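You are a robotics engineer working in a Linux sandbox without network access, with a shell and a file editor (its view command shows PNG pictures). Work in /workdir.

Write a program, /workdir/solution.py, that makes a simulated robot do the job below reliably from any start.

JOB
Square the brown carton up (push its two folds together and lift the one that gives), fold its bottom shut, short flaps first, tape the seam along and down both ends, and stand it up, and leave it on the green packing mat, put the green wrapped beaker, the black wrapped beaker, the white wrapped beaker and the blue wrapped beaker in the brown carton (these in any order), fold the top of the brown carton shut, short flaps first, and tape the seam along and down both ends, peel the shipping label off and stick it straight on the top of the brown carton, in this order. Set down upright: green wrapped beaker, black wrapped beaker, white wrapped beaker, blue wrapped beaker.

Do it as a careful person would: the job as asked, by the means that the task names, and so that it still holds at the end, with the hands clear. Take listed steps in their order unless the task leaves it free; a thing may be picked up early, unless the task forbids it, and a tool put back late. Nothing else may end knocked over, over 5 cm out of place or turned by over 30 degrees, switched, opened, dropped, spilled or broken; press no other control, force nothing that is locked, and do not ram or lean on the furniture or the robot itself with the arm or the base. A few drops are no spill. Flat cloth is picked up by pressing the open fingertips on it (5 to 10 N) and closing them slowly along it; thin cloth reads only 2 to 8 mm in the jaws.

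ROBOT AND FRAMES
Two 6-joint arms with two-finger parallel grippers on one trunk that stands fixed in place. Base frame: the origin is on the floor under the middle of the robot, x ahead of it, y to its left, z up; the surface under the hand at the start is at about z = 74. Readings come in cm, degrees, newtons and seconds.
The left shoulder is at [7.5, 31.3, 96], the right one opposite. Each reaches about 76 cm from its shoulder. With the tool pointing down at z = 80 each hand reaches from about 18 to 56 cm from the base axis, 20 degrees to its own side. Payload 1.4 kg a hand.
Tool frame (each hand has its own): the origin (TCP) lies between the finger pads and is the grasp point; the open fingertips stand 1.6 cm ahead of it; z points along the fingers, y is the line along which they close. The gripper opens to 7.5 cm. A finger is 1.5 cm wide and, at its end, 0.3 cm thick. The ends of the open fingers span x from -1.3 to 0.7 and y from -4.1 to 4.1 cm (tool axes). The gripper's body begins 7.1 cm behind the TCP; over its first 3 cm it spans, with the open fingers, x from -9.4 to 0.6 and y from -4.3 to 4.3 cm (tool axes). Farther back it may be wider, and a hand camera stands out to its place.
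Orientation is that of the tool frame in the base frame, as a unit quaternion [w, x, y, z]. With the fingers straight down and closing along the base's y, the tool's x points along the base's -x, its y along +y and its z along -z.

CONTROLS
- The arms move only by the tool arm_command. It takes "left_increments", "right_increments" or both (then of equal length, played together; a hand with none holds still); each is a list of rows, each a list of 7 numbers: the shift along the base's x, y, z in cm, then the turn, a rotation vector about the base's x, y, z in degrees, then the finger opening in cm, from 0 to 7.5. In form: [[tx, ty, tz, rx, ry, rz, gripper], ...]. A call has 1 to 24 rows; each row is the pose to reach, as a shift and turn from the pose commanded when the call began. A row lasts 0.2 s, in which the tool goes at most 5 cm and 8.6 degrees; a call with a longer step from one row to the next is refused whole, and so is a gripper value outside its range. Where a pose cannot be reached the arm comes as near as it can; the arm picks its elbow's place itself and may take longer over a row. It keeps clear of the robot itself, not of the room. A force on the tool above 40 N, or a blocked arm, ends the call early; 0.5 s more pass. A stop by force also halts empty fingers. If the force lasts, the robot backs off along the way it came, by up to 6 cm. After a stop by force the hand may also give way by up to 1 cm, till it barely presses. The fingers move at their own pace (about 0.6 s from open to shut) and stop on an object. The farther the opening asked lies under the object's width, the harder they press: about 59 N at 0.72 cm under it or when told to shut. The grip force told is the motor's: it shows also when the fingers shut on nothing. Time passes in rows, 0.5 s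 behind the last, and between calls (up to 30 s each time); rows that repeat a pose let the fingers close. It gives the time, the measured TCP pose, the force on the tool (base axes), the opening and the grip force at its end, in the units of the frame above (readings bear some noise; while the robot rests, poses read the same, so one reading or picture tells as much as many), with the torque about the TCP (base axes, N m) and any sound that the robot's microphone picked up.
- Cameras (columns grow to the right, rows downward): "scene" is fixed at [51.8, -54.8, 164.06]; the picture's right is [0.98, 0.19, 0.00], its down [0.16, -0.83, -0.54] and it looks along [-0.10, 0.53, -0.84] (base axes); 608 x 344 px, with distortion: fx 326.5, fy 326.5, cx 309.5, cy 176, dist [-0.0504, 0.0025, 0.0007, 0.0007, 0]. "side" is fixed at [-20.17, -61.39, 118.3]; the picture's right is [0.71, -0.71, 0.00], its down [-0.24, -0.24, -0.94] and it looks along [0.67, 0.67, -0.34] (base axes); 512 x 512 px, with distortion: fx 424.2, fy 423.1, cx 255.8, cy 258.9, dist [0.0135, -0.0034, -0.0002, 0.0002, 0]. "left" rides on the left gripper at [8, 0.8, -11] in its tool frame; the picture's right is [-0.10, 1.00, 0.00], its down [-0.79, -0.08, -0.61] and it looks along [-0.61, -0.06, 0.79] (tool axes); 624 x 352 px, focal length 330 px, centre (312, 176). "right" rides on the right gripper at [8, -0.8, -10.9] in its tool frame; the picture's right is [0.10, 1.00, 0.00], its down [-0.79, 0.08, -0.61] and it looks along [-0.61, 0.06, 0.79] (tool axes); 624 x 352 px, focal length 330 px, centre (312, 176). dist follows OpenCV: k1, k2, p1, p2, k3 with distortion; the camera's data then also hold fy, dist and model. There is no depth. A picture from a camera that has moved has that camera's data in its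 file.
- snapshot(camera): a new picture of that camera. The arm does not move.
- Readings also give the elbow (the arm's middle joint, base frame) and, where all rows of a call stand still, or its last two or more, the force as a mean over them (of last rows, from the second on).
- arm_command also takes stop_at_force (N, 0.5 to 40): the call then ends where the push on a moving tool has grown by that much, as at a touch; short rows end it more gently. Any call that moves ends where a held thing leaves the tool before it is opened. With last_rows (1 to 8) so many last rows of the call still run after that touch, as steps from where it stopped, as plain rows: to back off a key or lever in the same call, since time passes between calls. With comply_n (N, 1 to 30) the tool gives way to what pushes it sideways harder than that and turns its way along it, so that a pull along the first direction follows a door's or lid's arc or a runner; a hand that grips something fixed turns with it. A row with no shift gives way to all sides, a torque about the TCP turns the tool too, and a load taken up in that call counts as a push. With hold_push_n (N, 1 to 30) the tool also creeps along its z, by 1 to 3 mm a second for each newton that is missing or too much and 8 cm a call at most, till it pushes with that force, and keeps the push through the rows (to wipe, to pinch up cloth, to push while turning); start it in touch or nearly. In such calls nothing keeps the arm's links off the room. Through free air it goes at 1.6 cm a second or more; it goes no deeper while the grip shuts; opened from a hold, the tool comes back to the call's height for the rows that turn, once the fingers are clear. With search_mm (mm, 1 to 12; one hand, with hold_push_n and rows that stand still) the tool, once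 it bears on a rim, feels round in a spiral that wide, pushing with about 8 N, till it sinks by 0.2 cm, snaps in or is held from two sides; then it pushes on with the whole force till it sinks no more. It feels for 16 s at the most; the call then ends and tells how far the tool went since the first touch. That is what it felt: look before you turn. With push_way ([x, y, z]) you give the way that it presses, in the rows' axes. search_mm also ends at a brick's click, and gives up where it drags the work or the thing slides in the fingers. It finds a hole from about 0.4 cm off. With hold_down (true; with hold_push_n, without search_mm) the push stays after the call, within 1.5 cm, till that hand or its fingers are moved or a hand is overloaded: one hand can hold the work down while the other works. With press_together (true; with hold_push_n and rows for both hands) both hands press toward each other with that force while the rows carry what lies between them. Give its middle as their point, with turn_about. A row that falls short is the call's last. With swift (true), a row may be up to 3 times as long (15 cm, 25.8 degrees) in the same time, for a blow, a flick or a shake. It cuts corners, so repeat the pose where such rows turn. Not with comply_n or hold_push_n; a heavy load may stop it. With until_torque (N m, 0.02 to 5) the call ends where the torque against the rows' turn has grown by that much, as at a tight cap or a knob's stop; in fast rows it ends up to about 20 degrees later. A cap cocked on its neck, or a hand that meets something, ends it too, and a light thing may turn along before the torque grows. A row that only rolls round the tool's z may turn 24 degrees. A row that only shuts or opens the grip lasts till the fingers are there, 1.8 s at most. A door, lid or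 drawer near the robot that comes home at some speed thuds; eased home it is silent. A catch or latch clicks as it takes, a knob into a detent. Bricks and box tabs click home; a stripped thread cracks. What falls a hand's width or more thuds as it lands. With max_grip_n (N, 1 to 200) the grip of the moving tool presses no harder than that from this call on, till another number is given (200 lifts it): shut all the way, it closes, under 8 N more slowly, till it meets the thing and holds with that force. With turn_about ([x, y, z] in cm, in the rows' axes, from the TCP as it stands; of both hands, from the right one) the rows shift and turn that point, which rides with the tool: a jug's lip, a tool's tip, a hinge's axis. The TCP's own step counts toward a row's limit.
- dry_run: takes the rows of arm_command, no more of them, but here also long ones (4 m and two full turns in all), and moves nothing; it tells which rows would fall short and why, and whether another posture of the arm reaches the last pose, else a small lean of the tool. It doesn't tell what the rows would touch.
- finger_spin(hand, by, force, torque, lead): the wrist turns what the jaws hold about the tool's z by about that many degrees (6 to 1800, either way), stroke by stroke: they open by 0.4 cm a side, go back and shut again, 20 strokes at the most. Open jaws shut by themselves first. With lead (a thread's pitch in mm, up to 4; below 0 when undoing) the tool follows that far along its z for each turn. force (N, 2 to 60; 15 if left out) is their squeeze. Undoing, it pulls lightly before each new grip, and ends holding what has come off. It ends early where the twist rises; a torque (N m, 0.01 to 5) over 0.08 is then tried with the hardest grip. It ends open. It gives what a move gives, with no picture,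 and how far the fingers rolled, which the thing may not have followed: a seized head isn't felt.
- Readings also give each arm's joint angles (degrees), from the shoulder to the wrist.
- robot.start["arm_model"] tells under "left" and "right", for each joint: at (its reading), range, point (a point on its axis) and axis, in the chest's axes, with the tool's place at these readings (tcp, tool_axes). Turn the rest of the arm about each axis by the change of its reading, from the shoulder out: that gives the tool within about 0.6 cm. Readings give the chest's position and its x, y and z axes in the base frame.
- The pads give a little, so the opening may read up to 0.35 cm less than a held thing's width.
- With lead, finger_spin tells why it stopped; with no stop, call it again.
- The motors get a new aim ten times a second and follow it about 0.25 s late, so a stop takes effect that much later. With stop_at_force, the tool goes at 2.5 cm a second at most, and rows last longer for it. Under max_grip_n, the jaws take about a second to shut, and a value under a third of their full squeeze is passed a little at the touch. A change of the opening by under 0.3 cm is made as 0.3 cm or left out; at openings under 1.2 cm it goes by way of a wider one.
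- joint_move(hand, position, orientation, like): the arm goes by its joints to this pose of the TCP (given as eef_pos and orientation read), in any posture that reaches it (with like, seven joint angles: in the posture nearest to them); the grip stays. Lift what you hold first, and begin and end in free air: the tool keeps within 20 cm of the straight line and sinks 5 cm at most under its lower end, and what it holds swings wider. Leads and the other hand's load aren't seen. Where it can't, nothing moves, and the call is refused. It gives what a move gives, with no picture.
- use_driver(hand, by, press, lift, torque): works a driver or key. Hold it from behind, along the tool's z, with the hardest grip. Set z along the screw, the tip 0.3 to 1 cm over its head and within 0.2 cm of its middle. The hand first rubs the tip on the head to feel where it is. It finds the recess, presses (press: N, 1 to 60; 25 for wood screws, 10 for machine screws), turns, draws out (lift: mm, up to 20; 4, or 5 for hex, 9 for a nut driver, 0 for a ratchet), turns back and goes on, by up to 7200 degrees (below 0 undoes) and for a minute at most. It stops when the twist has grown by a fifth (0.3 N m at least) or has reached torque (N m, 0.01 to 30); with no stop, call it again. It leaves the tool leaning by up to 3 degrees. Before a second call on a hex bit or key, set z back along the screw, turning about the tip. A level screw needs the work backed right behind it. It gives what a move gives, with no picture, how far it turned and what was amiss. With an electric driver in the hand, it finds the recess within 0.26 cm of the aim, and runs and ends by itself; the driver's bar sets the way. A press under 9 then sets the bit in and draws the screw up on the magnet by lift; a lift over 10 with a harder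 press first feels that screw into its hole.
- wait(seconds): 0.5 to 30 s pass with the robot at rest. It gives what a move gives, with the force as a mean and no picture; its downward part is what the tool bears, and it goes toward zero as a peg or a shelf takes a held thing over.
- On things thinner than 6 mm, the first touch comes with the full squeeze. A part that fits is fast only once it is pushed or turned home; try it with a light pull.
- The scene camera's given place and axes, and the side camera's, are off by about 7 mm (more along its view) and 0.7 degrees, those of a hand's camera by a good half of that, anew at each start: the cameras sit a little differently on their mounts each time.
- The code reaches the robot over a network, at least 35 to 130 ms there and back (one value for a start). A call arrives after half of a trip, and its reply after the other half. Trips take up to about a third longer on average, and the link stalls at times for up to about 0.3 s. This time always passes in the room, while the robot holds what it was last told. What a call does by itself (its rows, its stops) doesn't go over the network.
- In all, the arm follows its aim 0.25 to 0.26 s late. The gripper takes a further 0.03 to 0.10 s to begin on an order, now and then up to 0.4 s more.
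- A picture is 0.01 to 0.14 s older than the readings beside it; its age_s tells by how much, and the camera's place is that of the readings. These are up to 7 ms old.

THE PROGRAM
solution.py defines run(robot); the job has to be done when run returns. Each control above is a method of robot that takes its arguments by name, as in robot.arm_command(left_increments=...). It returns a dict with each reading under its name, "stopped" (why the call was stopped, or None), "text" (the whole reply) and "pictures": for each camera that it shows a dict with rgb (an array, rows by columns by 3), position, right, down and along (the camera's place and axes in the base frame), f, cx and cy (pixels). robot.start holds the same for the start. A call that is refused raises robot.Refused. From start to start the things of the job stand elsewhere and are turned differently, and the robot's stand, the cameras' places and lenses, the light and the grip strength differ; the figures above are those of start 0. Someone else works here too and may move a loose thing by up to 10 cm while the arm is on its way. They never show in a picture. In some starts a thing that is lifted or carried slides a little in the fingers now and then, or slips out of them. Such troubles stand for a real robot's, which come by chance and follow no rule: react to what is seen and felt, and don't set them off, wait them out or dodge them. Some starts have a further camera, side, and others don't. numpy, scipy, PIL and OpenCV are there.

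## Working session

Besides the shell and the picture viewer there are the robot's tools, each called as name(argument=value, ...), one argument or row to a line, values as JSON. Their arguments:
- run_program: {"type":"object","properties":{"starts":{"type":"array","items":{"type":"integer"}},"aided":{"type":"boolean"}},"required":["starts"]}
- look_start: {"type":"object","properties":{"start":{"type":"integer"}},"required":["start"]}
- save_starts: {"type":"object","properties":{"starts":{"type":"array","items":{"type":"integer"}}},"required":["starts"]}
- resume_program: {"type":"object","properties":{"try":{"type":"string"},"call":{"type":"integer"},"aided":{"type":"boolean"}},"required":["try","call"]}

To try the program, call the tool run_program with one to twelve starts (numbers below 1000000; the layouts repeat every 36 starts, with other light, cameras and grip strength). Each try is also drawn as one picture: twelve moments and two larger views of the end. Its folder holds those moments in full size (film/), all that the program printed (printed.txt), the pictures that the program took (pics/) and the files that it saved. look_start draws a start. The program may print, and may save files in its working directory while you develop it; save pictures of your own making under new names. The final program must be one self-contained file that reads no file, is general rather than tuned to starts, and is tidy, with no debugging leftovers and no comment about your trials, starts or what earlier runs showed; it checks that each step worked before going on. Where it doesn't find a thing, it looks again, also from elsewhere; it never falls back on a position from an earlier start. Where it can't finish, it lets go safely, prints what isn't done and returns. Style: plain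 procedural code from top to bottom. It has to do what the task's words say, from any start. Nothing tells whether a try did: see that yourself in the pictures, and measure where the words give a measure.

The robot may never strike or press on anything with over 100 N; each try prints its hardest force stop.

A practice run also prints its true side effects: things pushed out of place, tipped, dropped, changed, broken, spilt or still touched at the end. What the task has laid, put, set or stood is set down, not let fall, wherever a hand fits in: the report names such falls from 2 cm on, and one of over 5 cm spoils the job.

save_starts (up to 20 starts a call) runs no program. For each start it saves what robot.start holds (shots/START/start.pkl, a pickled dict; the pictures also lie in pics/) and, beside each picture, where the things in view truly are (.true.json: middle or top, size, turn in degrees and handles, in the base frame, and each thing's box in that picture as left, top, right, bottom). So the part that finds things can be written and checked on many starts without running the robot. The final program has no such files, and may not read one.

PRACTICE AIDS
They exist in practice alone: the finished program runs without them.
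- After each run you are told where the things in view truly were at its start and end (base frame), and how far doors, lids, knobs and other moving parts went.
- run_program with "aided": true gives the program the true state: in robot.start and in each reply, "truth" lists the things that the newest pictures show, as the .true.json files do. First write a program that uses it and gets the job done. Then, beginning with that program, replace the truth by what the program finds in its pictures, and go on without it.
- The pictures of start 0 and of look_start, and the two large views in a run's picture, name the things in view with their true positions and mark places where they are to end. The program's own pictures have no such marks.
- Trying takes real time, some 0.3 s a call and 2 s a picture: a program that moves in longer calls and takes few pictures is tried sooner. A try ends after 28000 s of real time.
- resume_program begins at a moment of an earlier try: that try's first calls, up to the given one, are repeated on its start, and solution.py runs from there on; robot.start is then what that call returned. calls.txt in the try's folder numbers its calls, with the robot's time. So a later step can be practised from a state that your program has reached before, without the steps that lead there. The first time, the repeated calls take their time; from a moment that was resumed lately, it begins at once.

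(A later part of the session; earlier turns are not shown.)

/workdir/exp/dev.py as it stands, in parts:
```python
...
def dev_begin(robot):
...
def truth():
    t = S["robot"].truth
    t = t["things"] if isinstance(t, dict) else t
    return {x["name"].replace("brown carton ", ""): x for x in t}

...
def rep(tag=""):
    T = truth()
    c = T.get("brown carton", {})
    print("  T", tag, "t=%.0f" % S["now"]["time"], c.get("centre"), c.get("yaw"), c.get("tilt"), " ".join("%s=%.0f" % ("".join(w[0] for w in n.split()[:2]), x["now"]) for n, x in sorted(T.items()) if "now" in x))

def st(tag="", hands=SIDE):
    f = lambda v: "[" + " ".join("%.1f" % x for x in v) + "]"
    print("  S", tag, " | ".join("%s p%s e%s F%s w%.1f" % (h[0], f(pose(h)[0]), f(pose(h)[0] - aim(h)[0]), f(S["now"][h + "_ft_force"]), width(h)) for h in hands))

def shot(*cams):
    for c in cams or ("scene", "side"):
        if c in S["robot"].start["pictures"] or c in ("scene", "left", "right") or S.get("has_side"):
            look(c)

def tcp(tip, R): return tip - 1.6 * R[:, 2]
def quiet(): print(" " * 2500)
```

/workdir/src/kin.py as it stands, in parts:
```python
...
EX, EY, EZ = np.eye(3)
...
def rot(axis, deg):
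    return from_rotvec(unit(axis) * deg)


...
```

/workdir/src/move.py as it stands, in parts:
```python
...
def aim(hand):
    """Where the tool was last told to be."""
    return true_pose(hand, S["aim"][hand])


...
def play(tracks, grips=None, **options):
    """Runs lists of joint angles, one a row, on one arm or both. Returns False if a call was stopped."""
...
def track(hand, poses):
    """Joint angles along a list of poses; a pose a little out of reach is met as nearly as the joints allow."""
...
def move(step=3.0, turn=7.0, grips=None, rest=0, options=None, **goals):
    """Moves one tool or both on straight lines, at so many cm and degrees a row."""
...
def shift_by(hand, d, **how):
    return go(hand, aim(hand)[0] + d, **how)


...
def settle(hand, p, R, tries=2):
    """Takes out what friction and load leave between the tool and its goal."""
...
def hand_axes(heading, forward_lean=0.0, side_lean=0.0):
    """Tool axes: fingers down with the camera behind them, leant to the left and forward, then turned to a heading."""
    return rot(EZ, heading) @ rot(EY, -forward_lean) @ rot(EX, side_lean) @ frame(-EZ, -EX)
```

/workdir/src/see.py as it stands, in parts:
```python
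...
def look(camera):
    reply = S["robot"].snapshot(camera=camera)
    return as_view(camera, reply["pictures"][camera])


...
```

```bash
cd /workdir; cat src/see.py src/calib.py exp/dev.py exp/e2.py mk.py
```

```text
# ---------------------------------------------------------------- pictures

def as_view(camera, pic):
    """A picture with its camera; a hand camera's place follows from the joints and the calibration."""
    view = {"name": camera, "rgb": pic["rgb"], "f": vec(pic["f"], pic.get("fy", pic["f"])), "mid": vec(pic["cx"] - 0.5, pic["cy"] - 0.5),
            "dist": np.array(pic.get("dist", np.zeros(5)), float), "at": np.array(pic["position"], float),
            "axes": np.column_stack([pic["right"], pic["down"], pic["along"]])}
    view["soft"] = cv2.GaussianBlur(pic["rgb"].astype(np.float32), (0, 0), 0.8)
    if camera in SIDE:
        p, R = np.array(S["now"][camera + "_eef_pos"]), from_quat(S["now"][camera + "_orientation"])
        view["on_tool"] = (R.T @ (view["at"] - p), R.T @ view["axes"])
        view["q"] = joints(camera) + sag(camera, joints(camera))
        view["width"] = width(camera)
        place_view(view, S["offset"][camera], S["shift"][camera], S["mount"][camera])
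    elif camera in S.get("fixed", {}):
        view["at"], view["axes"] = S["fixed"][camera]
    return view


def place_view(view, offset, shift, mount):
    p, R = forward(view["name"], view["q"] + offset)[:2]
    view["tool"] = (p + shift, R)
    view["at"] = p + shift + R @ (view["on_tool"][0] + mount[:3])
    view["axes"] = R @ from_rotvec(mount[3:]) @ view["on_tool"][1]


def look(camera):
    reply = S["robot"].snapshot(camera=camera)
    return as_view(camera, reply["pictures"][camera])


def project(view, points):
    """Pixels of points; those behind the camera land far outside the picture."""
    local = (np.asarray(points, float) - view["at"]) @ view["axes"]
    xy = local[..., :2] / np.maximum(local[..., 2:], 0.01)
    if view["dist"].any():
        k1, k2, p1, p2, _ = view["dist"]
        x, y = xy[..., 0], xy[..., 1]
        r2 = np.minimum(x * x + y * y, 2.5)
        gain = 1 + k1 * r2 + k2 * r2 * r2
        xy = np.stack([x * gain + 2 * p1 * x * y + p2 * (r2 + 2 * x * x), y * gain + p1 * (r2 + 2 * y * y) + 2 * p2 * x * y], -1)
    return xy * view["f"] + view["mid"]


def local_rays(view, pixels):
    xy = (np.asarray(pixels, float).reshape(-1, 2) - view["mid"]) / view["f"]
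    if view["dist"].any() and len(xy):
        xy = cv2.undistortPoints(xy[:, None], np.eye(3), view["dist"])[:, 0]
    return np.column_stack([xy, np.ones(len(xy))])


def on_plane(view, pixels, z):
    rays = local_rays(view, pixels) @ view["axes"].T
    return view["at"] + rays * ((z - view["at"][2]) / np.minimum(rays[:, 2], -1e-3))[:, None]


def inside(view, pixels, margin=2):
    rows, cols = view["rgb"].shape[:2]
    return (pixels[..., 0] >= margin) & (pixels[..., 1] >= margin) & (pixels[..., 0] < cols - 1 - margin) & (pixels[..., 1] < rows - 1 - margin)


def sample(image, pixels):
    """Values of an image at pixels of any shape."""
    flat = np.clip(pixels.reshape(-1, 2), -10, 5000).astype(np.float32)
    count = len(flat)
    flat = np.vstack([flat, np.zeros((-count % 1024 + 1024, 2), np.float32)]).reshape(-1, 1024, 2)
    out = cv2.remap(image, flat[..., 0], flat[..., 1], cv2.INTER_LINEAR, borderMode=cv2.BORDER_REPLICATE)
    return out.reshape(-1, *image.shape[2:])[:count].reshape(*pixels.shape[:-1], *image.shape[2:])


def gripper_mask(view):
    """The part of a hand camera's picture that its own gripper covers."""
    if "mask" not in view:
        mask = np.zeros(view["rgb"].shape[:2], np.uint8)
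        if view["name"] in SIDE:
            p, R = view["tool"]
            half = view["width"] / 2
            parts = [[(x, s * (half + y), z) for x, y, z in FINGER] for s in (-1, 1)]
            parts.append([(x, y, -6.3) for x in (-9.5, 1.2) for y in (-6.5, 6.5)] + [(1.2, y, -7.5) for y in (-6.5, 6.5)])
            for part in parts:
                hull = cv2.convexHull(np.clip(project(view, p + np.array(part) @ R.T), -2000, 2000).astype(np.int32))
                cv2.fillConvexPoly(mask, hull, 1)
            mask = cv2.dilate(mask, np.ones((7, 7), np.uint8))
        view["mask"] = mask
    return view["mask"]


def view_pose(camera_at, target, camera_side):
    """A tool pose that puts the hand camera at a place, with the target in the clear part of its picture."""
    R = frame(np.asarray(target, float) - camera_at, camera_side) @ rot(EY, 26)
    return np.asarray(camera_at, float) - R @ vec(8, 0, -11), R


# ---------------------------------------------------------------- finding the mat, and calibrating arms and cameras on it

def mat_green(view):
    r, g, b = np.moveaxis(view["soft"], -1, 0)
    mask = ((g - r) / (g + r + 20) > 0.10) & (g > 0.95 * b)
    return cv2.morphologyEx(mask.astype(np.uint8), cv2.MORPH_OPEN, np.ones((3, 3), np.uint8))


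def green_rim(view):
    """Rays to points where green meets wood or card, with the direction in the picture that leads off the green."""
    points, normals = [np.zeros((0, 2))], [np.zeros((0, 2))]
    for contour in cv2.findContours(mat_green(view), cv2.RETR_LIST, cv2.CHAIN_APPROX_NONE)[0]:
        c = contour[:, 0].astype(float)
        along = np.roll(c, -5, 0) - np.roll(c, 5, 0)
        length = np.linalg.norm(along, axis=1)
        keep = (length > 9.5) & inside(view, c, 6) & (np.arange(len(c)) % 4 == 0) & (len(c) > 40)
        points.append(c[keep])
        normals.append(along[keep, ::-1] * vec(-1, 1) / length[keep, None])
    points, normals = np.vstack(points), np.vstack(normals)
    steps = np.arange(-5, 5.01, 0.5)
    profile = sample(view["soft"], points[:, None] + normals[:, None] * steps[None, :, None])
    near, far = profile[:, :3].mean(1), profile[:, -3:].mean(1)
    keep = (far[:, 0] > near[:, 0] + 35) & (far[:, 0] > far[:, 1])
    slope = np.diff(profile[..., 0], axis=1)
    k, i = slope.argmax(1).clip(2, len(steps) - 4), np.arange(len(points))
    a, b, c = slope[i, k - 2], slope[i, k], slope[i, k + 2]
    at = steps[k] + 0.25 + np.clip(0.5 * (a - c) / (a - 2 * b + c - 1e-6), -1, 1)
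    return local_rays(view, (points + normals * at[:, None])[keep]), normals[keep]


def mat_corners(mat):
    return vec(mat[0], mat[1], MAT_Z) + (vec((-1, -1, 0), (1, -1, 0), (1, 1, 0), (-1, 1, 0)) * MAT_HALF) @ rot(EZ, mat[2]).T


def mat_lines(view, mat):
    corners = mat_corners(mat) - view["at"]
    lines = np.cross(corners, np.roll(corners, -1, 0)) @ view["axes"]
    return lines / np.linalg.norm(lines[:, :2], axis=1, keepdims=True)


def match_rim(view, mat, reach):
    """The points of the green's rim that lie within so many pixels of an edge of the mat, and that edge."""
    if "rim" not in view:
        view["rim"] = green_rim(view)
    rays, normals = view["rim"]
    lines, corners = mat_lines(view, mat), mat_corners(mat)
    cost = np.abs(rays @ lines.T) * view["f"][0] + 1e3 * (normals @ lines[:, :2].T < np.cos(np.radians(9 if reach < 8 else 15)))
    world = rays @ view["axes"].T
    ground = view["at"] + world * ((MAT_Z - view["at"][2]) / np.minimum(world[:, 2], -1e-3))[:, None]
    for k in range(4):
        edge = corners[(k + 1) % 4] - corners[k]
        t = (ground - corners[k]) @ unit(edge)
        cost[:, k] += 1e3 * ((t < -reach / 4) | (t > np.linalg.norm(edge) + reach / 4))
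    keep = cost.min(1) < reach
    return rays[keep], cost.argmin(1)[keep]


def rough_mat(views):
    """The place of the mat that covers the most green and the least bare rim, from any pictures."""
    xs, ys = np.arange(10, 90, 0.5), np.arange(-70, 50, 0.5)
    grid = np.stack([*np.meshgrid(xs, ys, indexing="ij"), np.full((len(xs), len(ys)), MAT_Z)], -1)
    green = np.zeros(grid.shape[:2], np.float32)
    for view in views:
        pixels = project(view, grid)
        green += sample(mat_green(view).astype(np.float32), pixels) * inside(view, pixels) * (0.3 if view["name"] in SIDE else 1.0)
    size = np.array([4 * MAT_HALF[1], 4 * MAT_HALF[0]], int)
    score = sum(cv2.boxFilter(green, -1, tuple(int(v) for v in size + grow), normalize=False, borderType=cv2.BORDER_CONSTANT) for grow in (-2, 1, 4))
    if score.max() < 300:
        return None
    i, j = np.nonzero(score >= 0.995 * score.max())
    return vec(xs[i].mean(), ys[j].mean(), 0)


def finger_tips(views):
    """Pixels of the two open fingertips, which stand still while the background changes."""
    bright = np.percentile([v["rgb"].max(2) for v in views], 75, axis=0).astype(np.float32)
    fine = cv2.resize(bright, None, fx=4, fy=4, interpolation=cv2.INTER_CUBIC)
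    tips = []
    for left in (175, 355):
        window = fine[4 * 85:4 * 200, 4 * left:4 * (left + 100)]
        level = (np.percentile(window, 5) + np.percentile(window[:120], 50)) / 2
        labels = cv2.connectedComponents((window < level).astype(np.uint8))[1]
        if not labels[-1].any():
            return None
        rows, cols = np.nonzero(labels == np.bincount(labels[-1][labels[-1] > 0]).argmax())
        tips.append(((cols[rows < rows.min() + 12].mean() + 0.5) / 4 + left - 0.5, rows.min() / 4 + 84.5))
    return np.array(tips)


def calibrate(views, mat):
    """Fits the joints' zeros, the cameras' mounts and the mat's place to the mat's edges in all pictures."""
    fixed = [v for v in views if v["name"] not in SIDE][:1]
    given = [(np.array(S["robot"].start["pictures"][v["name"]]["position"], float), np.column_stack([S["robot"].start["pictures"][v["name"]][k] for k in ("right", "down", "along")])) for v in fixed]
    moving = {h: [v for v in views if v["name"] == h] for h in SIDE}
    tips = {h: finger_tips([v for v in moving[h] if v["width"] > 7.4]) for h in SIDE}
    spread = np.concatenate([[0.7, 1, 1, 4, 1.5, 1.5, 1.5, 0.8, 0.6, 0.35, 0.35, 0.35, 0.35, 0.35, 0.35]] * 2 + [[0.5, 0.5, 0.7, 0.45, 0.45, 0.45, 10, 10, 0.5]])
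    start = np.zeros(39)
    start[36:38] = mat[:2]

    def place(x):
        for k, h in enumerate(SIDE):
            for v in moving[h]:
                place_view(v, x[15 * k:15 * k + 6], x[15 * k + 6:15 * k + 9], x[15 * k + 9:15 * k + 15])
        for v, (at, axes) in zip(fixed, given):
            v["at"], v["axes"] = at + x[30:33], from_rotvec(x[33:36]) @ axes

    used = moving["left"] + moving["right"] + fixed
    x = start.copy()
    for reach in (70, 45, 28, 16, 9, 5, 3):
        place(x)
        matches = [match_rim(v, x[36:], reach) for v in used]

        def misfit(y):
            place(y)
            out = [(mat_lines(v, y[36:])[k] * rays).sum(1) * v["f"][0] / 3 for v, (rays, k) in zip(used, matches)]
            for h in SIDE:
                if tips[h] is not None:
                    v = moving[h][0]
                    seen = project(v, v["tool"][0] + vec((0.57, -3.95, 1.6), (0.57, 3.95, 1.6)) @ v["tool"][1].T)
                    out += [(seen - tips[h]).ravel() / 3] * 6
            return np.concatenate(out + [(y - start) / spread / 3] * 3)

        fit = least_squares(misfit, x, loss="soft_l1", f_scale=reach / 12, max_nfev=5)
        x = fit.x
    place(x)
    for k, h in enumerate(SIDE):
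        S["offset"][h], S["shift"][h], S["mount"][h] = x[15 * k:15 * k + 6], x[15 * k + 6:15 * k + 9], x[15 * k + 9:15 * k + 15]
    S["fixed"] = {v["name"]: (v["at"], v["axes"]) for v in fixed}
    S["mat"] = x[36:]
    return {h: sum(len(m[1]) for v, m in zip(used, matches) if v["name"] == h) for h in SIDE}, np.median(np.abs(fit.fun[:-117])) * 3


def survey_poses(hand, mat, count):
    """Poses from which the hand camera sees the mat's rim, as unlike each other in the joints as can be."""
    s, middle, dice = SIDE[hand], vec(mat[0], mat[1], MAT_Z), np.random.default_rng(0)
    found = []
    for _ in range(1500):
        target = middle + vec(dice.uniform(-12, 12), dice.uniform(-18, 18), 0)
        at = vec(dice.uniform(20, 52), mat[1] + s * dice.uniform(-8, 42), dice.uniform(100, 124))
        way = unit(target - at)
        p, R = view_pose(at, target, rot(way, dice.uniform(0, 360)) @ np.cross(way, EX))
        q, room = inverse(hand, p, R)
        if way[2] < -0.62 and room > 10 and p[2] > 94 and 25 < p[0] < mat[0] + 8 and R[2, 2] < -0.45:
            found.append(q)
    scale = vec(1.5, 1.5, 1, 1, 1.2, 0.6)
    chosen = [S["aim"][hand]]
    for _ in range(count):
        chosen.append(max(found, key=lambda q: min(np.linalg.norm((q - c) * scale) for c in chosen)))
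    order, left = chosen[:1], chosen[1:]
    while left:
        order.append(left.pop(int(np.argmin([np.abs(q - order[-1]).max() for q in left]))))
    return order[1:]


def park(hand, grip=None):
    """Takes a hand, which is above everything, out to its own side."""
    s = SIDE[hand]
    return play({hand: [vec(-25, -5, 100, 65, 90, 0)]}, None if grip is None else {hand: grip})


def survey():
    """Looks at the table from all sides and calibrates on the mat. Returns the pictures."""
    views = [as_view(name, pic) for name, pic in S["robot"].start["pictures"].items()]
    play({h: [vec(-25, -5, 100, 65, 90, 0)] for h in SIDE})
    scene = look("scene")
    mat = rough_mat([scene] + [v for v in views if v["name"] != "scene"])
    if mat is None:
        raise Failed("the mat is not to be seen")
    views = [scene]
    for hand in SIDE:
        for q in survey_poses(hand, mat, 12):
            play({hand: [q, q]})
            views.append(look(hand))
        park(hand)
    points, misfit = calibrate(views, mat)
    print("calibrated", points, round(float(misfit), 2))
    return views


# ---- dev helpers
import pickle, base64, zlib
class Counter:
    def __init__(self, robot, n): self.r = robot; self.n = n; self.start = robot.start; self.Refused = robot.Refused; self.truth = robot.start.get("truth", []); self.log = []
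    def __getattr__(self, name):
        f = getattr(self.r, name)
        def call(**kw):
            out = f(**kw); self.n += 1
            if "truth" in out: self.truth = out["truth"]
            extra = [l for l in out["text"].split("\n") if not l.startswith(("time", "left_", "right_", "chest", "taken", "left joints", "right joints"))]
            if extra: print("   #%d" % self.n, " / ".join(extra)[:300])
            return out
        return call

def dev_begin(robot):
    if STATE:
        S.update(pickle.loads(zlib.decompress(base64.b64decode(STATE))))
        S["robot"] = Counter(robot, S.pop("calls"))
        if "left_eef_pos" in robot.start: S["now"] = robot.start
        return True
    begin(Counter(robot, 0))
    return False

def save(tag):
    d = {k: v for k, v in S.items() if k != "robot"}
    d["now"] = {k: v for k, v in S["now"].items() if k != "pictures"}
    d["calls"] = S["robot"].n
    pickle.dump(d, open("state_%s.pkl" % tag, "wb"))
    print("SAVED", tag, "call", d["calls"])

def truth():
    t = S["robot"].truth
    t = t["things"] if isinstance(t, dict) else t
    return {x["name"].replace("brown carton ", ""): x for x in t}

def gauge():
    M = np.array(truth()["green packing mat"]["top"])[:2]
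    d = np.append(M - S["mat"][:2], 0)
    for h in SIDE: S["shift"][h] = S["shift"][h] + d
    S["fixed"] = {k: (a + d, b) for k, (a, b) in S["fixed"].items()}
    S["mat"][:2] = M

def rep(tag=""):
    T = truth()
    c = T.get("brown carton", {})
    print("  T", tag, "t=%.0f" % S["now"]["time"], c.get("centre"), c.get("yaw"), c.get("tilt"), " ".join("%s=%.0f" % ("".join(w[0] for w in n.split()[:2]), x["now"]) for n, x in sorted(T.items()) if "now" in x))

def st(tag="", hands=SIDE):
    f = lambda v: "[" + " ".join("%.1f" % x for x in v) + "]"
    print("  S", tag, " | ".join("%s p%s e%s F%s w%.1f" % (h[0], f(pose(h)[0]), f(pose(h)[0] - aim(h)[0]), f(S["now"][h + "_ft_force"]), width(h)) for h in hands))

def shot(*cams):
    for c in cams or ("scene", "side"):
        if c in S["robot"].start["pictures"] or c in ("scene", "left", "right") or S.get("has_side"):
            look(c)

def tcp(tip, R): return tip - 1.6 * R[:, 2]
def quiet(): print(" " * 2500)
def run(robot):
    if not dev_begin(robot):
        S["has_side"]="side" in robot.start["pictures"]
        T0=truth(); survey(); gauge(); S["T0"]=T0; save("cal")
    T=S["T0"]; c=T["brown carton"]; C=np.array(c["centre"]); C[2]=74.2
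    X=rot(EZ,c["yaw"])@EX; Zc=np.cross(EZ,X)
    RL=hand_axes(c["yaw"]+90,15,-36); RR=hand_axes(c["yaw"]+90,20,36)
    fl=C-11.2*X; fr=C+26.2*X
    play({"left":track("left",[(tcp(fl-2*X+12*EZ,RL),RL)]),"right":track("right",[(tcp(fr+2*X+12*EZ,RR),RR)])},{"left":0,"right":0})
    move(left=(tcp(fl-2*X+1*EZ,RL),RL),right=(tcp(fr+2*X+1*EZ,RR),RR),step=2); st()
    move(left=(tcp(fl-1.5*X-0.3*EZ,RL),RL),right=(tcp(fr+1.5*X-0.5*EZ,RR),RR),step=1); st()
    shot("left","right")
    for k in range(1,4):
        move(left=(tcp(fl+(k*1.2-1.5)*X-0.5*EZ,RL),RL),right=(tcp(fr+(1.5-k*1.2)*X-0.5*EZ,RR),RR),step=1); st("in");rep()
    shot("left","right","side")
    for th in [5,10,20,30,40,50,60,70,80,90,100,110]:
        a=np.radians(th)
        tip=C+11*X+15*(X*np.cos(a)+EZ*np.sin(a))-(2.0 if th<25 else 0.5)*X-EZ*min(1.5,0.5+th/30)
        go("right",tcp(tip,RR),RR,step=1.5); st(th);rep()
        if th in (30,60,90): shot()
    shot()
    pause(2);rep()
    for k in range(5):
        shift_by("right",3*X,step=1.5); st();rep()
    pause(3);rep()
    pause(10);rep()
    shot();quiet()
import sys,base64,zlib,pickle,glob,py_compile
# mk.py exp_file [run_dir tag]
mods=open('/workdir/src/ORDER').read().split()
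src=''.join(open(f'/workdir/src/{m}.py').read() for m in mods)
state=''
if len(sys.argv)>2:
    d=glob.glob(f'/workdir/runs/{sys.argv[2]}*')[0]
    raw=open(f'{d}/state_{sys.argv[3]}.pkl','rb').read()
    state=base64.b64encode(zlib.compress(raw)).decode();print('resume',d.split('/')[-1],'call',pickle.loads(raw)['calls'])
src+=f'\nSTATE = "{state}"\n'+open('/workdir/exp/dev.py').read()+'\n'+open(sys.argv[1]).read()
open('/workdir/solution.py','w').write(src);py_compile.compile('/workdir/solution.py',doraise=True)
```

View /workdir/tmp/m.png

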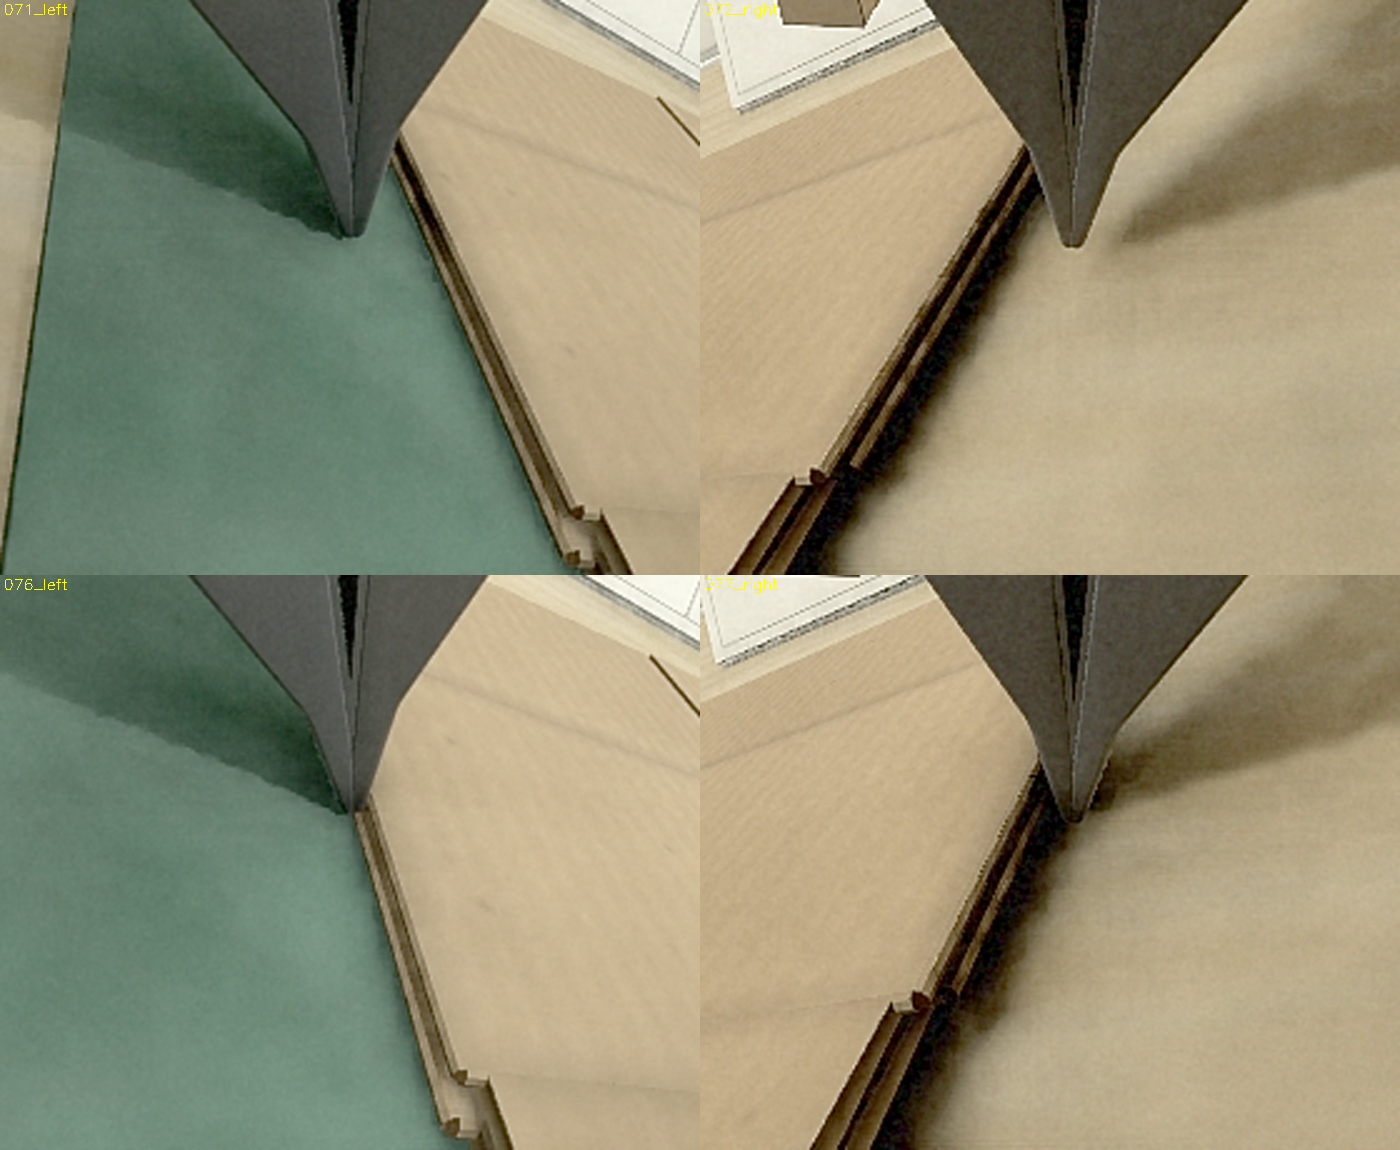

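```bash
cd /workdir; cat runs/009_start1/printed.txt | head -80; ls runs/009_start1 runs/009_start1/pics; cat shots/1/pics/*scene.true.json | head -150
```

```text
  S  l p[44.9 13.0 77.0] e[0.4 0.1 0.5] F[-0.2 0.5 -0.8] w0.0 | r p[46.8 -30.6 76.8] e[0.2 -0.3 0.4] F[-0.6 0.2 0.6] w0.0
  S  l p[44.8 12.7 75.7] e[0.3 0.2 0.6] F[-0.4 1.8 3.3] w0.0 | r p[46.9 -30.2 75.3] e[0.2 -0.4 0.4] F[0.3 -0.4 0.7] w0.0
  S in l p[44.9 11.9 75.7] e[0.3 0.7 0.8] F[-0.7 3.6 4.9] w0.0 | r p[46.7 -28.8 75.0] e[0.2 -0.2 0.1] F[1.5 -0.9 0.7] w0.0
  T  t=85 [45.6, -1.2, 74.4] -87.0 0 bb=0 bw=178 lb=0 lt=0 lw=2 rb=-0 rw=2
  S in l p[44.9 10.7 75.7] e[0.2 0.7 0.8] F[-2.8 3.2 4.1] w0.0 | r p[46.7 -28.2 74.9] e[0.1 -0.8 -0.1] F[1.5 -2.7 0.0] w0.0
  T  t=86 [45.6, -1.2, 74.4] -87.0 0 bb=0 bw=178 ft=0 lb=0 lt=0 lw=2 rb=-0 rw=2
  S in l p[44.9 10.5 75.7] e[0.2 1.7 0.8] F[-3.4 9.6 9.4] w0.0 | r p[46.7 -28.1 74.8] e[0.2 -1.9 -0.1] F[0.1 -6.1 3.7] w0.0
  T  t=87 [45.6, -1.2, 74.4] -87.0 0 bb=0 bw=178 ft=0 lb=0 lt=0 lw=2 rb=-0 rw=2
  S 5 l p[44.9 10.5 75.7] e[0.1 1.7 0.8] F[-4.3 10.5 10.1] w0.0 | r p[46.7 -28.1 75.2] e[0.3 -2.0 -0.9] F[1.6 -4.6 -1.0] w0.0
  T  t=88 [45.6, -1.2, 74.5] -87.0 1 bb=0 bw=178 ft=0 lb=0 lt=0 lw=2 rb=-0 rw=2
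  S 10 l p[44.9 10.6 75.7] e[0.2 1.7 0.8] F[-4.7 9.8 9.8] w0.0 | r p[47.0 -28.0 76.1] e[0.6 -2.1 -1.1] F[0.0 -5.0 -0.9] w0.0
  T  t=89 [45.7, -1.2, 74.8] -87.0 2 bb=0 bw=178 ft=0 lb=0 lt=0 lw=2 rb=-0 rw=2
  S 20 l p[44.9 10.6 75.7] e[0.2 1.7 0.8] F[-3.6 10.0 8.8] w0.0 | r p[47.2 -27.8 78.3] e[0.8 -2.5 -1.1] F[0.9 -5.3 -0.3] w0.0
  T  t=90 [45.8, -1.2, 75.4] -87.0 5 bb=0 bw=178 ft=0 lb=0 lt=0 lw=2 rb=-0 rw=2
  S 30 l p[44.9 10.6 75.7] e[0.1 1.8 0.8] F[-4.0 9.5 10.3] w0.0 | r p[46.7 -27.7 80.3] e[0.3 -2.0 -1.1] F[0.0 -3.2 -1.0] w0.0
  T  t=91 [45.6, -1.1, 76.0] -87.0 8 bb=0 bw=178 ft=0 lb=0 lt=0 lw=2 rb=-0 rw=2
  S 40 l p[44.9 10.6 75.7] e[0.1 1.7 0.8] F[-4.2 10.1 9.3] w0.0 | r p[47.4 -27.0 82.6] e[1.1 -2.9 -0.9] F[1.3 -6.3 0.0] w0.0
  T  t=92 [45.9, -1.0, 76.8] -86.0 12 bb=0 bw=178 ft=0 lb=0 lt=0 lw=2 rb=-0 rw=2
  S 50 l p[44.9 10.6 75.7] e[0.2 1.7 0.8] F[-3.9 9.6 8.5] w0.0 | r p[48.1 -26.4 85.0] e[1.8 -4.1 -0.4] F[1.1 -9.7 1.1] w0.0
  T  t=94 [46.1, -0.8, 77.4] -85.0 16 bb=0 bw=178 ft=0 lb=0 lt=0 lw=2 rb=-0 rw=2
  S 60 l p[44.9 10.6 75.7] e[0.2 1.8 0.8] F[-4.0 10.0 8.6] w0.0 | r p[48.7 -25.7 86.6] e[2.5 -5.5 -0.3] F[1.6 -12.7 2.1] w0.0
  T  t=95 [46.3, -0.7, 77.9] -84.0 18 bb=0 bw=178 ft=0 lb=0 lt=0 lw=2 rb=-0 rw=2
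  S 70 l p[44.9 10.6 75.7] e[0.2 1.8 0.8] F[-3.3 10.2 8.2] w0.0 | r p[49.7 -24.9 88.0] e[3.7 -7.1 -0.0] F[1.5 -15.7 4.9] w0.0
  T  t=96 [46.6, -0.6, 78.3] -82.0 21 bb=0 bw=178 ft=0 lb=0 lt=0 lw=2 rb=-0 rw=2
  S 80 l p[44.9 10.6 75.7] e[0.1 1.8 0.8] F[-2.9 9.4 8.3] w0.0 | r p[51.5 -23.8 89.7] e[5.6 -8.6 1.0] F[2.9 -17.4 6.8] w0.0
  T  t=97 [47.2, -0.3, 78.9] -79.0 24 bb=0 bw=178 ft=0 lb=0 lt=0 lw=2 rb=-0 rw=2
  S 90 l p[44.9 10.7 75.7] e[0.2 1.8 0.8] F[-4.6 11.2 10.6] w0.0 | r p[54.1 -22.0 91.7] e[8.3 -9.3 2.8] F[5.6 -18.2 9.3] w0.0
  T  t=98 [48.1, 0.2, 79.5] -73.0 28 bb=0 bw=178 ft=0 lb=0 lt=0 lw=2 rb=-0 rw=2
   #80 stops so far: 1 / stopped in row 2 (right hand): the arm was blocked; the commanded pose is now the measured one
stopped: stopped in row 2 (right hand): the arm was blocked; the commanded pose is now the measured one
  S 100 l p[44.9 10.9 75.8] e[0.1 2.1 0.8] F[0.0 0.1 -0.2] w0.0 | r p[57.6 -19.6 95.0] e[0.0 0.0 0.0] F[-1.3 0.3 0.2] w0.0
  T  t=100 [49.5, -2.0, 75.1] -71.0 3 bt=-2 bw=178 fb=1 ft=-0 lb=-0 lt=0 lw=2 rw=2
   #81 stops so far: 1
  S 110 l p[44.9 10.9 75.8] e[0.1 2.1 0.8] F[-0.7 -0.5 0.0] w0.0 | r p[44.9 -7.3 88.1] e[-0.6 0.2 0.1] F[0.8 -0.3 1.4] w0.0
  T  t=103 [49.4, -2.0, 74.4] -73.0 0 bb=-1 bw=178 fb=1 ft=0 lb=-0 lt=0 lw=2 rb=1
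   #84 stops so far: 1
  T  t=106 [49.4, -2.0, 74.4] -73.0 0 bb=-1 bw=178 fb=1 ft=0 lb=-0 lt=0 lw=2 rb=1
   #85 stops so far: 1
  S  l p[44.9 10.9 75.8] e[0.1 2.1 0.8] F[0.6 0.3 -0.1] w0.0 | r p[44.8 -10.0 87.3] e[-0.9 0.6 -0.7] F[1.4 0.4 -0.4] w0.0
  T  t=107 [49.4, -2.0, 74.4] -73.0 0 bb=-1 bw=178 fb=1 ft=0 lb=-0 lt=0 lw=2 rb=1
   #86 stops so far: 1
  S  l p[44.9 10.9 75.8] e[0.1 2.1 0.8] F[0.3 -0.2 0.4] w0.0 | r p[44.8 -13.1 87.0] e[-1.0 0.5 -1.0] F[0.0 -0.2 0.0] w0.0
  T  t=108 [49.4, -2.0, 74.4] -73.0 0 bb=-1 bw=178 fb=1 ft=0 lb=-0 lt=0 lw=2 rb=1
   #87 stops so far: 1
  S  l p[44.9 10.9 75.8] e[0.1 2.1 0.8] F[-0.3 0.6 1.4] w0.0 | r p[44.9 -16.2 86.9] e[-1.1 0.4 -1.1] F[-0.5 0.8 -1.0] w0.0
  T  t=109 [49.4, -2.0, 74.4] -73.0 0 bb=-1 bw=178 fb=1 ft=0 lb=-0 lt=0 lw=2 rb=1
   #88 stops so far: 1
  S  l p[44.9 10.9 75.8] e[0.1 2.1 0.8] F[0.5 1.5 1.5] w0.0 | r p[44.9 -19.1 87.2] e[-1.2 0.4 -0.8] F[-0.8 -0.1 0.3] w0.0
  T  t=110 [49.4, -2.0, 74.4] -73.0 0 bb=-1 bw=178 fb=1 ft=0 lb=-0 lt=0 lw=2 rb=1
   #89 stops so far: 1
  S  l p[44.9 10.9 75.8] e[0.1 2.1 0.8] F[-0.1 0.0 -0.1] w0.0 | r p[45.3 -22.2 87.6] e[-0.9 0.3 -0.4] F[-1.2 -0.1 0.1] w0.0
  T  t=111 [49.4, -2.0, 74.4] -73.0 0 bb=-1 bw=178 fb=1 ft=0 lb=-0 lt=0 lw=2 rb=1
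   #90 stops so far: 1
  T  t=115 [49.4, -2.0, 74.4] -73.0 0 bb=-1 bw=178 fb=1 ft=0 lb=-0 lt=0 lw=2 rb=1
   #91 stops so far: 1
  T  t=126 [49.4, -2.0, 74.4] -73.0 0 bb=-1 bw=178 fb=1 ft=0 lb=-0 lt=0 lw=2 rb=1
                                                                                                                                                                                                                                                                                                                                                                                                                                                                                                                                                                                                                                                                                                                                                                                                                                                                                                                                                                                                                                                                                                                                                                                                                                                                                                                                                                                                                                                                                                                                                                                                                                                                                                                                                                                                                                                                                                                                                                                                                                                                                                                                                                                                                                                                              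                                                                                                                                                                                                                                                                                                                      
runs/009_start1:
calls.txt
film
film.png
pics
printed.txt
solution.py

runs/009_start1/pics:
071_left.json
071_left.png
072_right.json
072_right.png
076_left.json
076_left.png
077_right.json
077_right.png
078_side.json
078_side.png
084_scene.json
084_scene.png
085_side.json
085_side.png
089_scene.json
089_scene.png
090_side.json
090_side.png
094_scene.json
094_scene.png
095_side.json
095_side.png
098_scene.json
098_scene.png
099_side.json
099_side.png
111_scene.json
111_scene.png
112_side.json
112_side.png
{"time_s": 0.0, "things": [{"name": "brown carton", "centre": [45.6, -1.2, 74.4], "size": [22.0, 10.1, 0.4], "yaw": -87.0, "tilt": 0, "foot_top_z": [74.2, 74.5]}, {"name": "green packing mat", "top": [42.5, -5.0, 74.2], "size": [42.0, 29.0], "yaw": -90.0}, {"name": "green wrapped beaker", "centre": [39.5, 22.9, 77.6], "size": [5.3, 5.3, 7.2], "yaw": 113.0, "tilt": 0, "foot_top_z": [74.0, 81.2], "box": [232, 142, 251, 170]}, {"name": "brown carton inside", "top": [41.1, -1.4, 82.0], "size": [20.8, 13.8], "yaw": -87.0}, {"name": "black wrapped beaker", "centre": [30.7, 34.4, 77.6], "size": [5.3, 5.3, 7.2], "yaw": -84.0, "tilt": 0, "foot_top_z": [74.0, 81.2]}, {"name": "white wrapped beaker", "centre": [49.7, 40.9, 77.6], "size": [5.3, 5.3, 7.2], "yaw": -169.0, "tilt": 0, "foot_top_z": [74.0, 81.2], "box": [247, 100, 264, 125]}, {"name": "blue wrapped beaker", "centre": [38.9, 33.4, 77.6], "size": [5.3, 5.3, 7.2], "yaw": 131.0, "tilt": 0, "foot_top_z": [74.0, 81.2],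 "box": [227, 121, 240, 143]}, {"name": "shipping label", "centre": [60.2, 26.6, 81.5], "size": [7.6, 11.4, 0.0], "yaw": -99.0, "tilt": 0, "foot_top_z": [81.4, 81.6], "box": [280, 111, 321, 131]}, {"name": "brown carton left bottom flap", "centre": [37.0, 2.0, 75.0], "handles": [[34.1, -0.6, 75.1]], "moves": "turns", "axis": [0.05, -1.0, 0.03], "pivot": [40.8, 2.1, 75.0], "now": 0.0, "shut_open": [90.0, 0.0], "box": [234, 193, 279, 242]}, {"name": "brown carton front bottom flap", "centre": [36.7, -1.6, 74.4], "handles": [[33.6, 1.9, 74.4]], "moves": "turns", "axis": [-0.05, 1.0, 0.0], "pivot": [40.5, -1.4, 74.4], "now": 0.0, "shut_open": [90.0, 0.0], "box": [233, 203, 278, 266]}, {"name": "brown carton left wall", "centre": [45.4, 2.3, 75.0], "moves": "turns", "axis": [-1.0, -0.05, 0.0], "pivot": [45.8, -5.2, 75.1], "now": 2.0, "shut_open": [90.0, 0.0], "box": [259, 181, 312, 232]}, {"name": "brown carton back bottom flap", "centre": [37.4, -16.5, 75.3], "handles": [[34.6, -20.2, 75.3]], "moves": "turns", "axis": [0.05, -1.0, 0.0], "pivot": [41.2, -16.4, 75.3], "now": 0.0, "shut_open": [90.0, 0.0], "box": [251, 233, 316, 319]}, {"name": "brown carton back wall", "centre": [46.3, -16.1, 75.3], "moves": "turns", "axis": [-1.0, -0.05, 0.0], "pivot": [46.8, -27.1, 75.1], "now": 178.0, "shut_open": [90.0, 0.0], "box": [278, 218, 356, 307]}, {"name": "brown carton left top flap", "centre": [53.9, 2.7, 75.0], "handles": [[56.9, 2.9, 75.0]], "moves": "turns", "axis": [-0.05, 1.0, -0.03], "pivot": [50.1, 2.6, 75.0], "now": 0.0, "shut_open": [90.0, 0.0], "box": [290, 173, 336, 218]}, {"name": "brown carton front top flap", "centre": [54.5, -0.8, 74.4], "handles": [[57.4, -0.6, 74.4]], "moves": "turns", "axis": [0.05, -1.0, 0.0], "pivot": [50.7, -0.9, 74.4], "now": 0.0, "shut_open":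 [90.0, 0.0], "box": [313, 174, 338, 219]}, {"name": "brown carton right wall", "centre": [46.5, -19.7, 74.6], "moves": "turns", "axis": [-1.0, -0.05, 0.0], "pivot": [46.1, -12.2, 74.5], "now": 2.0, "shut_open": [90.0, 0.0], "box": [318, 290, 353, 307]}]}
```

View /workdir/start0/pics/000_scene.png

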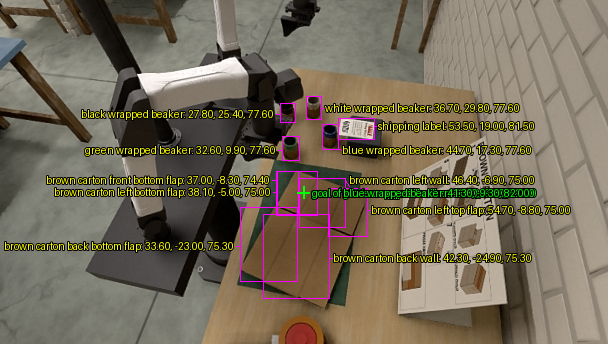

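```bash
cd /workdir; cat > exp/e4.py <<'EOF'
def rw(): 
    T=truth(); return T["right wall"]["now"] if "right wall" in T else T["left wall"]["now"]
def run(robot):
    dev_begin(robot)
    look("scene")
    first=True
    for leanL,leanR,zL,zR in [(36,0,-0.6,0.0),(36,12,-0.6,0.0),(36,36,-0.6,0.6),(20,0,-0.6,0.0),(5,0,-0.6,0)]:
        c=truth()["brown carton"]; C=np.array(c["centre"]); C[2]=74.2
        X=rot(EZ,c["yaw"])@EX; Zc=np.cross(EZ,X)
        RL=hand_axes(c["yaw"]+90,15,-leanL); RR=hand_axes(c["yaw"]+90,15,leanR)
        fl=C-11.1*X; fr=C+26.1*X
        print("TRIAL",leanL,leanR,zL,zR)
        if first: play({"left":track("left",[(tcp(fl-2*X+12*EZ,RL),RL)]),"right":track("right",[(tcp(fr+2*X+12*EZ,RR),RR)])},{"left":0,"right":0})
        first=False
        move(left=(tcp(fl-2*X+1*EZ,RL),RL),right=(tcp(fr+2*X+1*EZ,RR),RR),step=2)
        pl=tcp(fl-1*X+0.2*EZ,RL); pr=tcp(fr+1*X+(0.3+zR)*EZ,RR)
        move(left=(pl,RL),right=(pr,RR),step=1); settle("left",pl,RL); settle("right",pr,RR); st()
        aL,aR=aim("left"),aim("right")
        def press(d,up):
            move(left=(aL[0]+(1+0.6*d)*X+(zL-0.3*d)*EZ,aL[1]),right=(aR[0]-(1+d)*X+up*EZ,aR[1]),step=1); st((d,up)); rep()
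        for d,up in [(1,0),(3,0),(3,1.5),(5,1.5),(5,3),(7,3),(7,4)]:
            press(d,up)
            if (d,up)==(3,0): shot("left","right","scene")
            if rw()>6: break
        if rw()>6:
            shot()
            for k in range(6):
                shift_by("right",-2*X+2*EZ*(k<4),step=1); st(); rep()
            shot(); break
        press(2,0); press(-2,0)
    quiet()
EOF
python3 mk.py exp/e4.py 008 cal
```

```text
resume 008_start1 call 52
```

resume_program(
  try="008_start1",
  call=52,
  aided=true,
)

```text
start 1: the program ran to its end; ended at 167 s after 89 calls; force stops 1, the hardest at 40 N; side effects: none; picture: runs/010_start1/film.png
truly, at the start (base frame, cm): brown carton middle [45.6, -1.2, 74.4], turned -87.0 degrees; green packing mat top [42.5, -5.0, 74.2], turned -90.0 degrees; green wrapped beaker middle [39.5, 22.9, 77.6], turned 113.0 degrees; brown carton inside top [41.1, -1.4, 82.0], turned -87.0 degrees; black wrapped beaker middle [30.7, 34.4, 77.6], turned -84.0 degrees; white wrapped beaker middle [49.7, 40.9, 77.6], turned -169.0 degrees; blue wrapped beaker middle [38.9, 33.4, 77.6], turned 131.0 degrees; shipping label middle [60.2, 26.6, 81.5], turned -99.0 degrees; brown carton left bottom flap middle [37.0, 2.0, 75.0], turned to 0.0 degrees (shut 90.0, open 0.0); brown carton front bottom flap middle [36.7, -1.6, 74.4], turned to 0.0 degrees (shut 90.0, open 0.0); brown carton left wall middle [45.4, 2.3, 75.0], turned to 2.0 degrees (shut 90.0, open 0.0); brown carton back bottom flap middle [37.4, -16.5, 75.3], turned to 0.0 degrees (shut 90.0, open 0.0); brown carton back wall middle [46.3, -16.1, 75.3], turned to 178.0 degrees (shut 90.0, open 0.0); brown carton left top flap middle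 [53.9, 2.7, 75.0], turned to 0.0 degrees (shut 90.0, open 0.0); brown carton front top flap middle [54.5, -0.8, 74.4], turned to 0.0 degrees (shut 90.0, open 0.0); brown carton right wall middle [46.5, -19.7, 74.6], turned to 2.0 degrees (shut 90.0, open 0.0)
truly, at the end (base frame, cm): brown carton middle [48.3, -2.1, 74.4], turned -99.0 degrees; green packing mat top [42.5, -5.0, 74.2], turned -90.0 degrees; green wrapped beaker middle [39.5, 22.9, 77.6], turned 113.0 degrees; brown carton inside top [43.9, -1.4, 82.0], turned -99.0 degrees; black wrapped beaker middle [30.7, 34.4, 77.6], turned -84.0 degrees; white wrapped beaker middle [49.7, 40.9, 77.6], turned -169.0 degrees; blue wrapped beaker middle [38.9, 33.4, 77.6], turned 131.0 degrees; shipping label middle [60.2, 26.6, 81.5], turned -99.0 degrees; brown carton left wall middle [48.8, 1.4, 75.0], turned to 2.0 degrees (shut 90.0, open 0.0); brown carton right wall middle [45.3, -20.4, 74.6], turned to 2.0 degrees (shut 90.0, open 0.0); brown carton left bottom flap middle [40.4, 2.7, 75.0], turned to 0.1 degrees (shut 90.0, open 0.0); brown carton left top flap middle [57.2, 0.0, 75.0], turned to 0.1 degrees (shut 90.0, open 0.0); brown carton right bottom flap middle [36.9, -19.0, 74.6], turned to 0.0 degrees (shut 90.0, open 0.0); brown carton back wall middle [45.8, -16.9, 75.3], turned to 178.0 degrees (shut 90.0, open 0.0); brown carton front bottom flap middle [39.5, -0.7, 74.4], turned to 0.0 degrees (shut 90.0, open 0.0); brown carton front top flap middle [57.0, -3.5, 74.4], turned to 0.1 degrees (shut 90.0, open 0.0)
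truly, parts that move: brown carton left bottom flap turns from 90 (shut) to 0 (open) degrees: 0 at the start, 0 to 0.1 on the way, 0.1 at the end; brown carton front bottom flap turns from 90 (shut) to 0 (open) degrees: 0 at the start, 0 to 0 on the way, 0 at the end; brown carton left wall turns from 90 (shut) to 0 (open) degrees: 2 at the start, 2 to 2 on the way, 2 at the end; brown carton back bottom flap turns from 90 (shut) to 0 (open) degrees: 0 at the start, 0 to 0.1 on the way, 0.1 at the end; brown carton back wall turns from 90 (shut) to 0 (open) degrees: 178 at the start, 178 to 178 on the way, 178 at the end; brown carton left top flap turns from 90 (shut) to 0 (open) degrees: 0 at the start, 0 to 0.1 on the way, 0.1 at the end; brown carton front top flap turns from 90 (shut) to 0 (open) degrees: 0 at the start, 0 to 0.1 on the way, 0.1 at the end; brown carton right wall turns from 90 (shut) to 0 (open) degrees: 2 at the start, 2 to 2 on the way, 2 at the end
```

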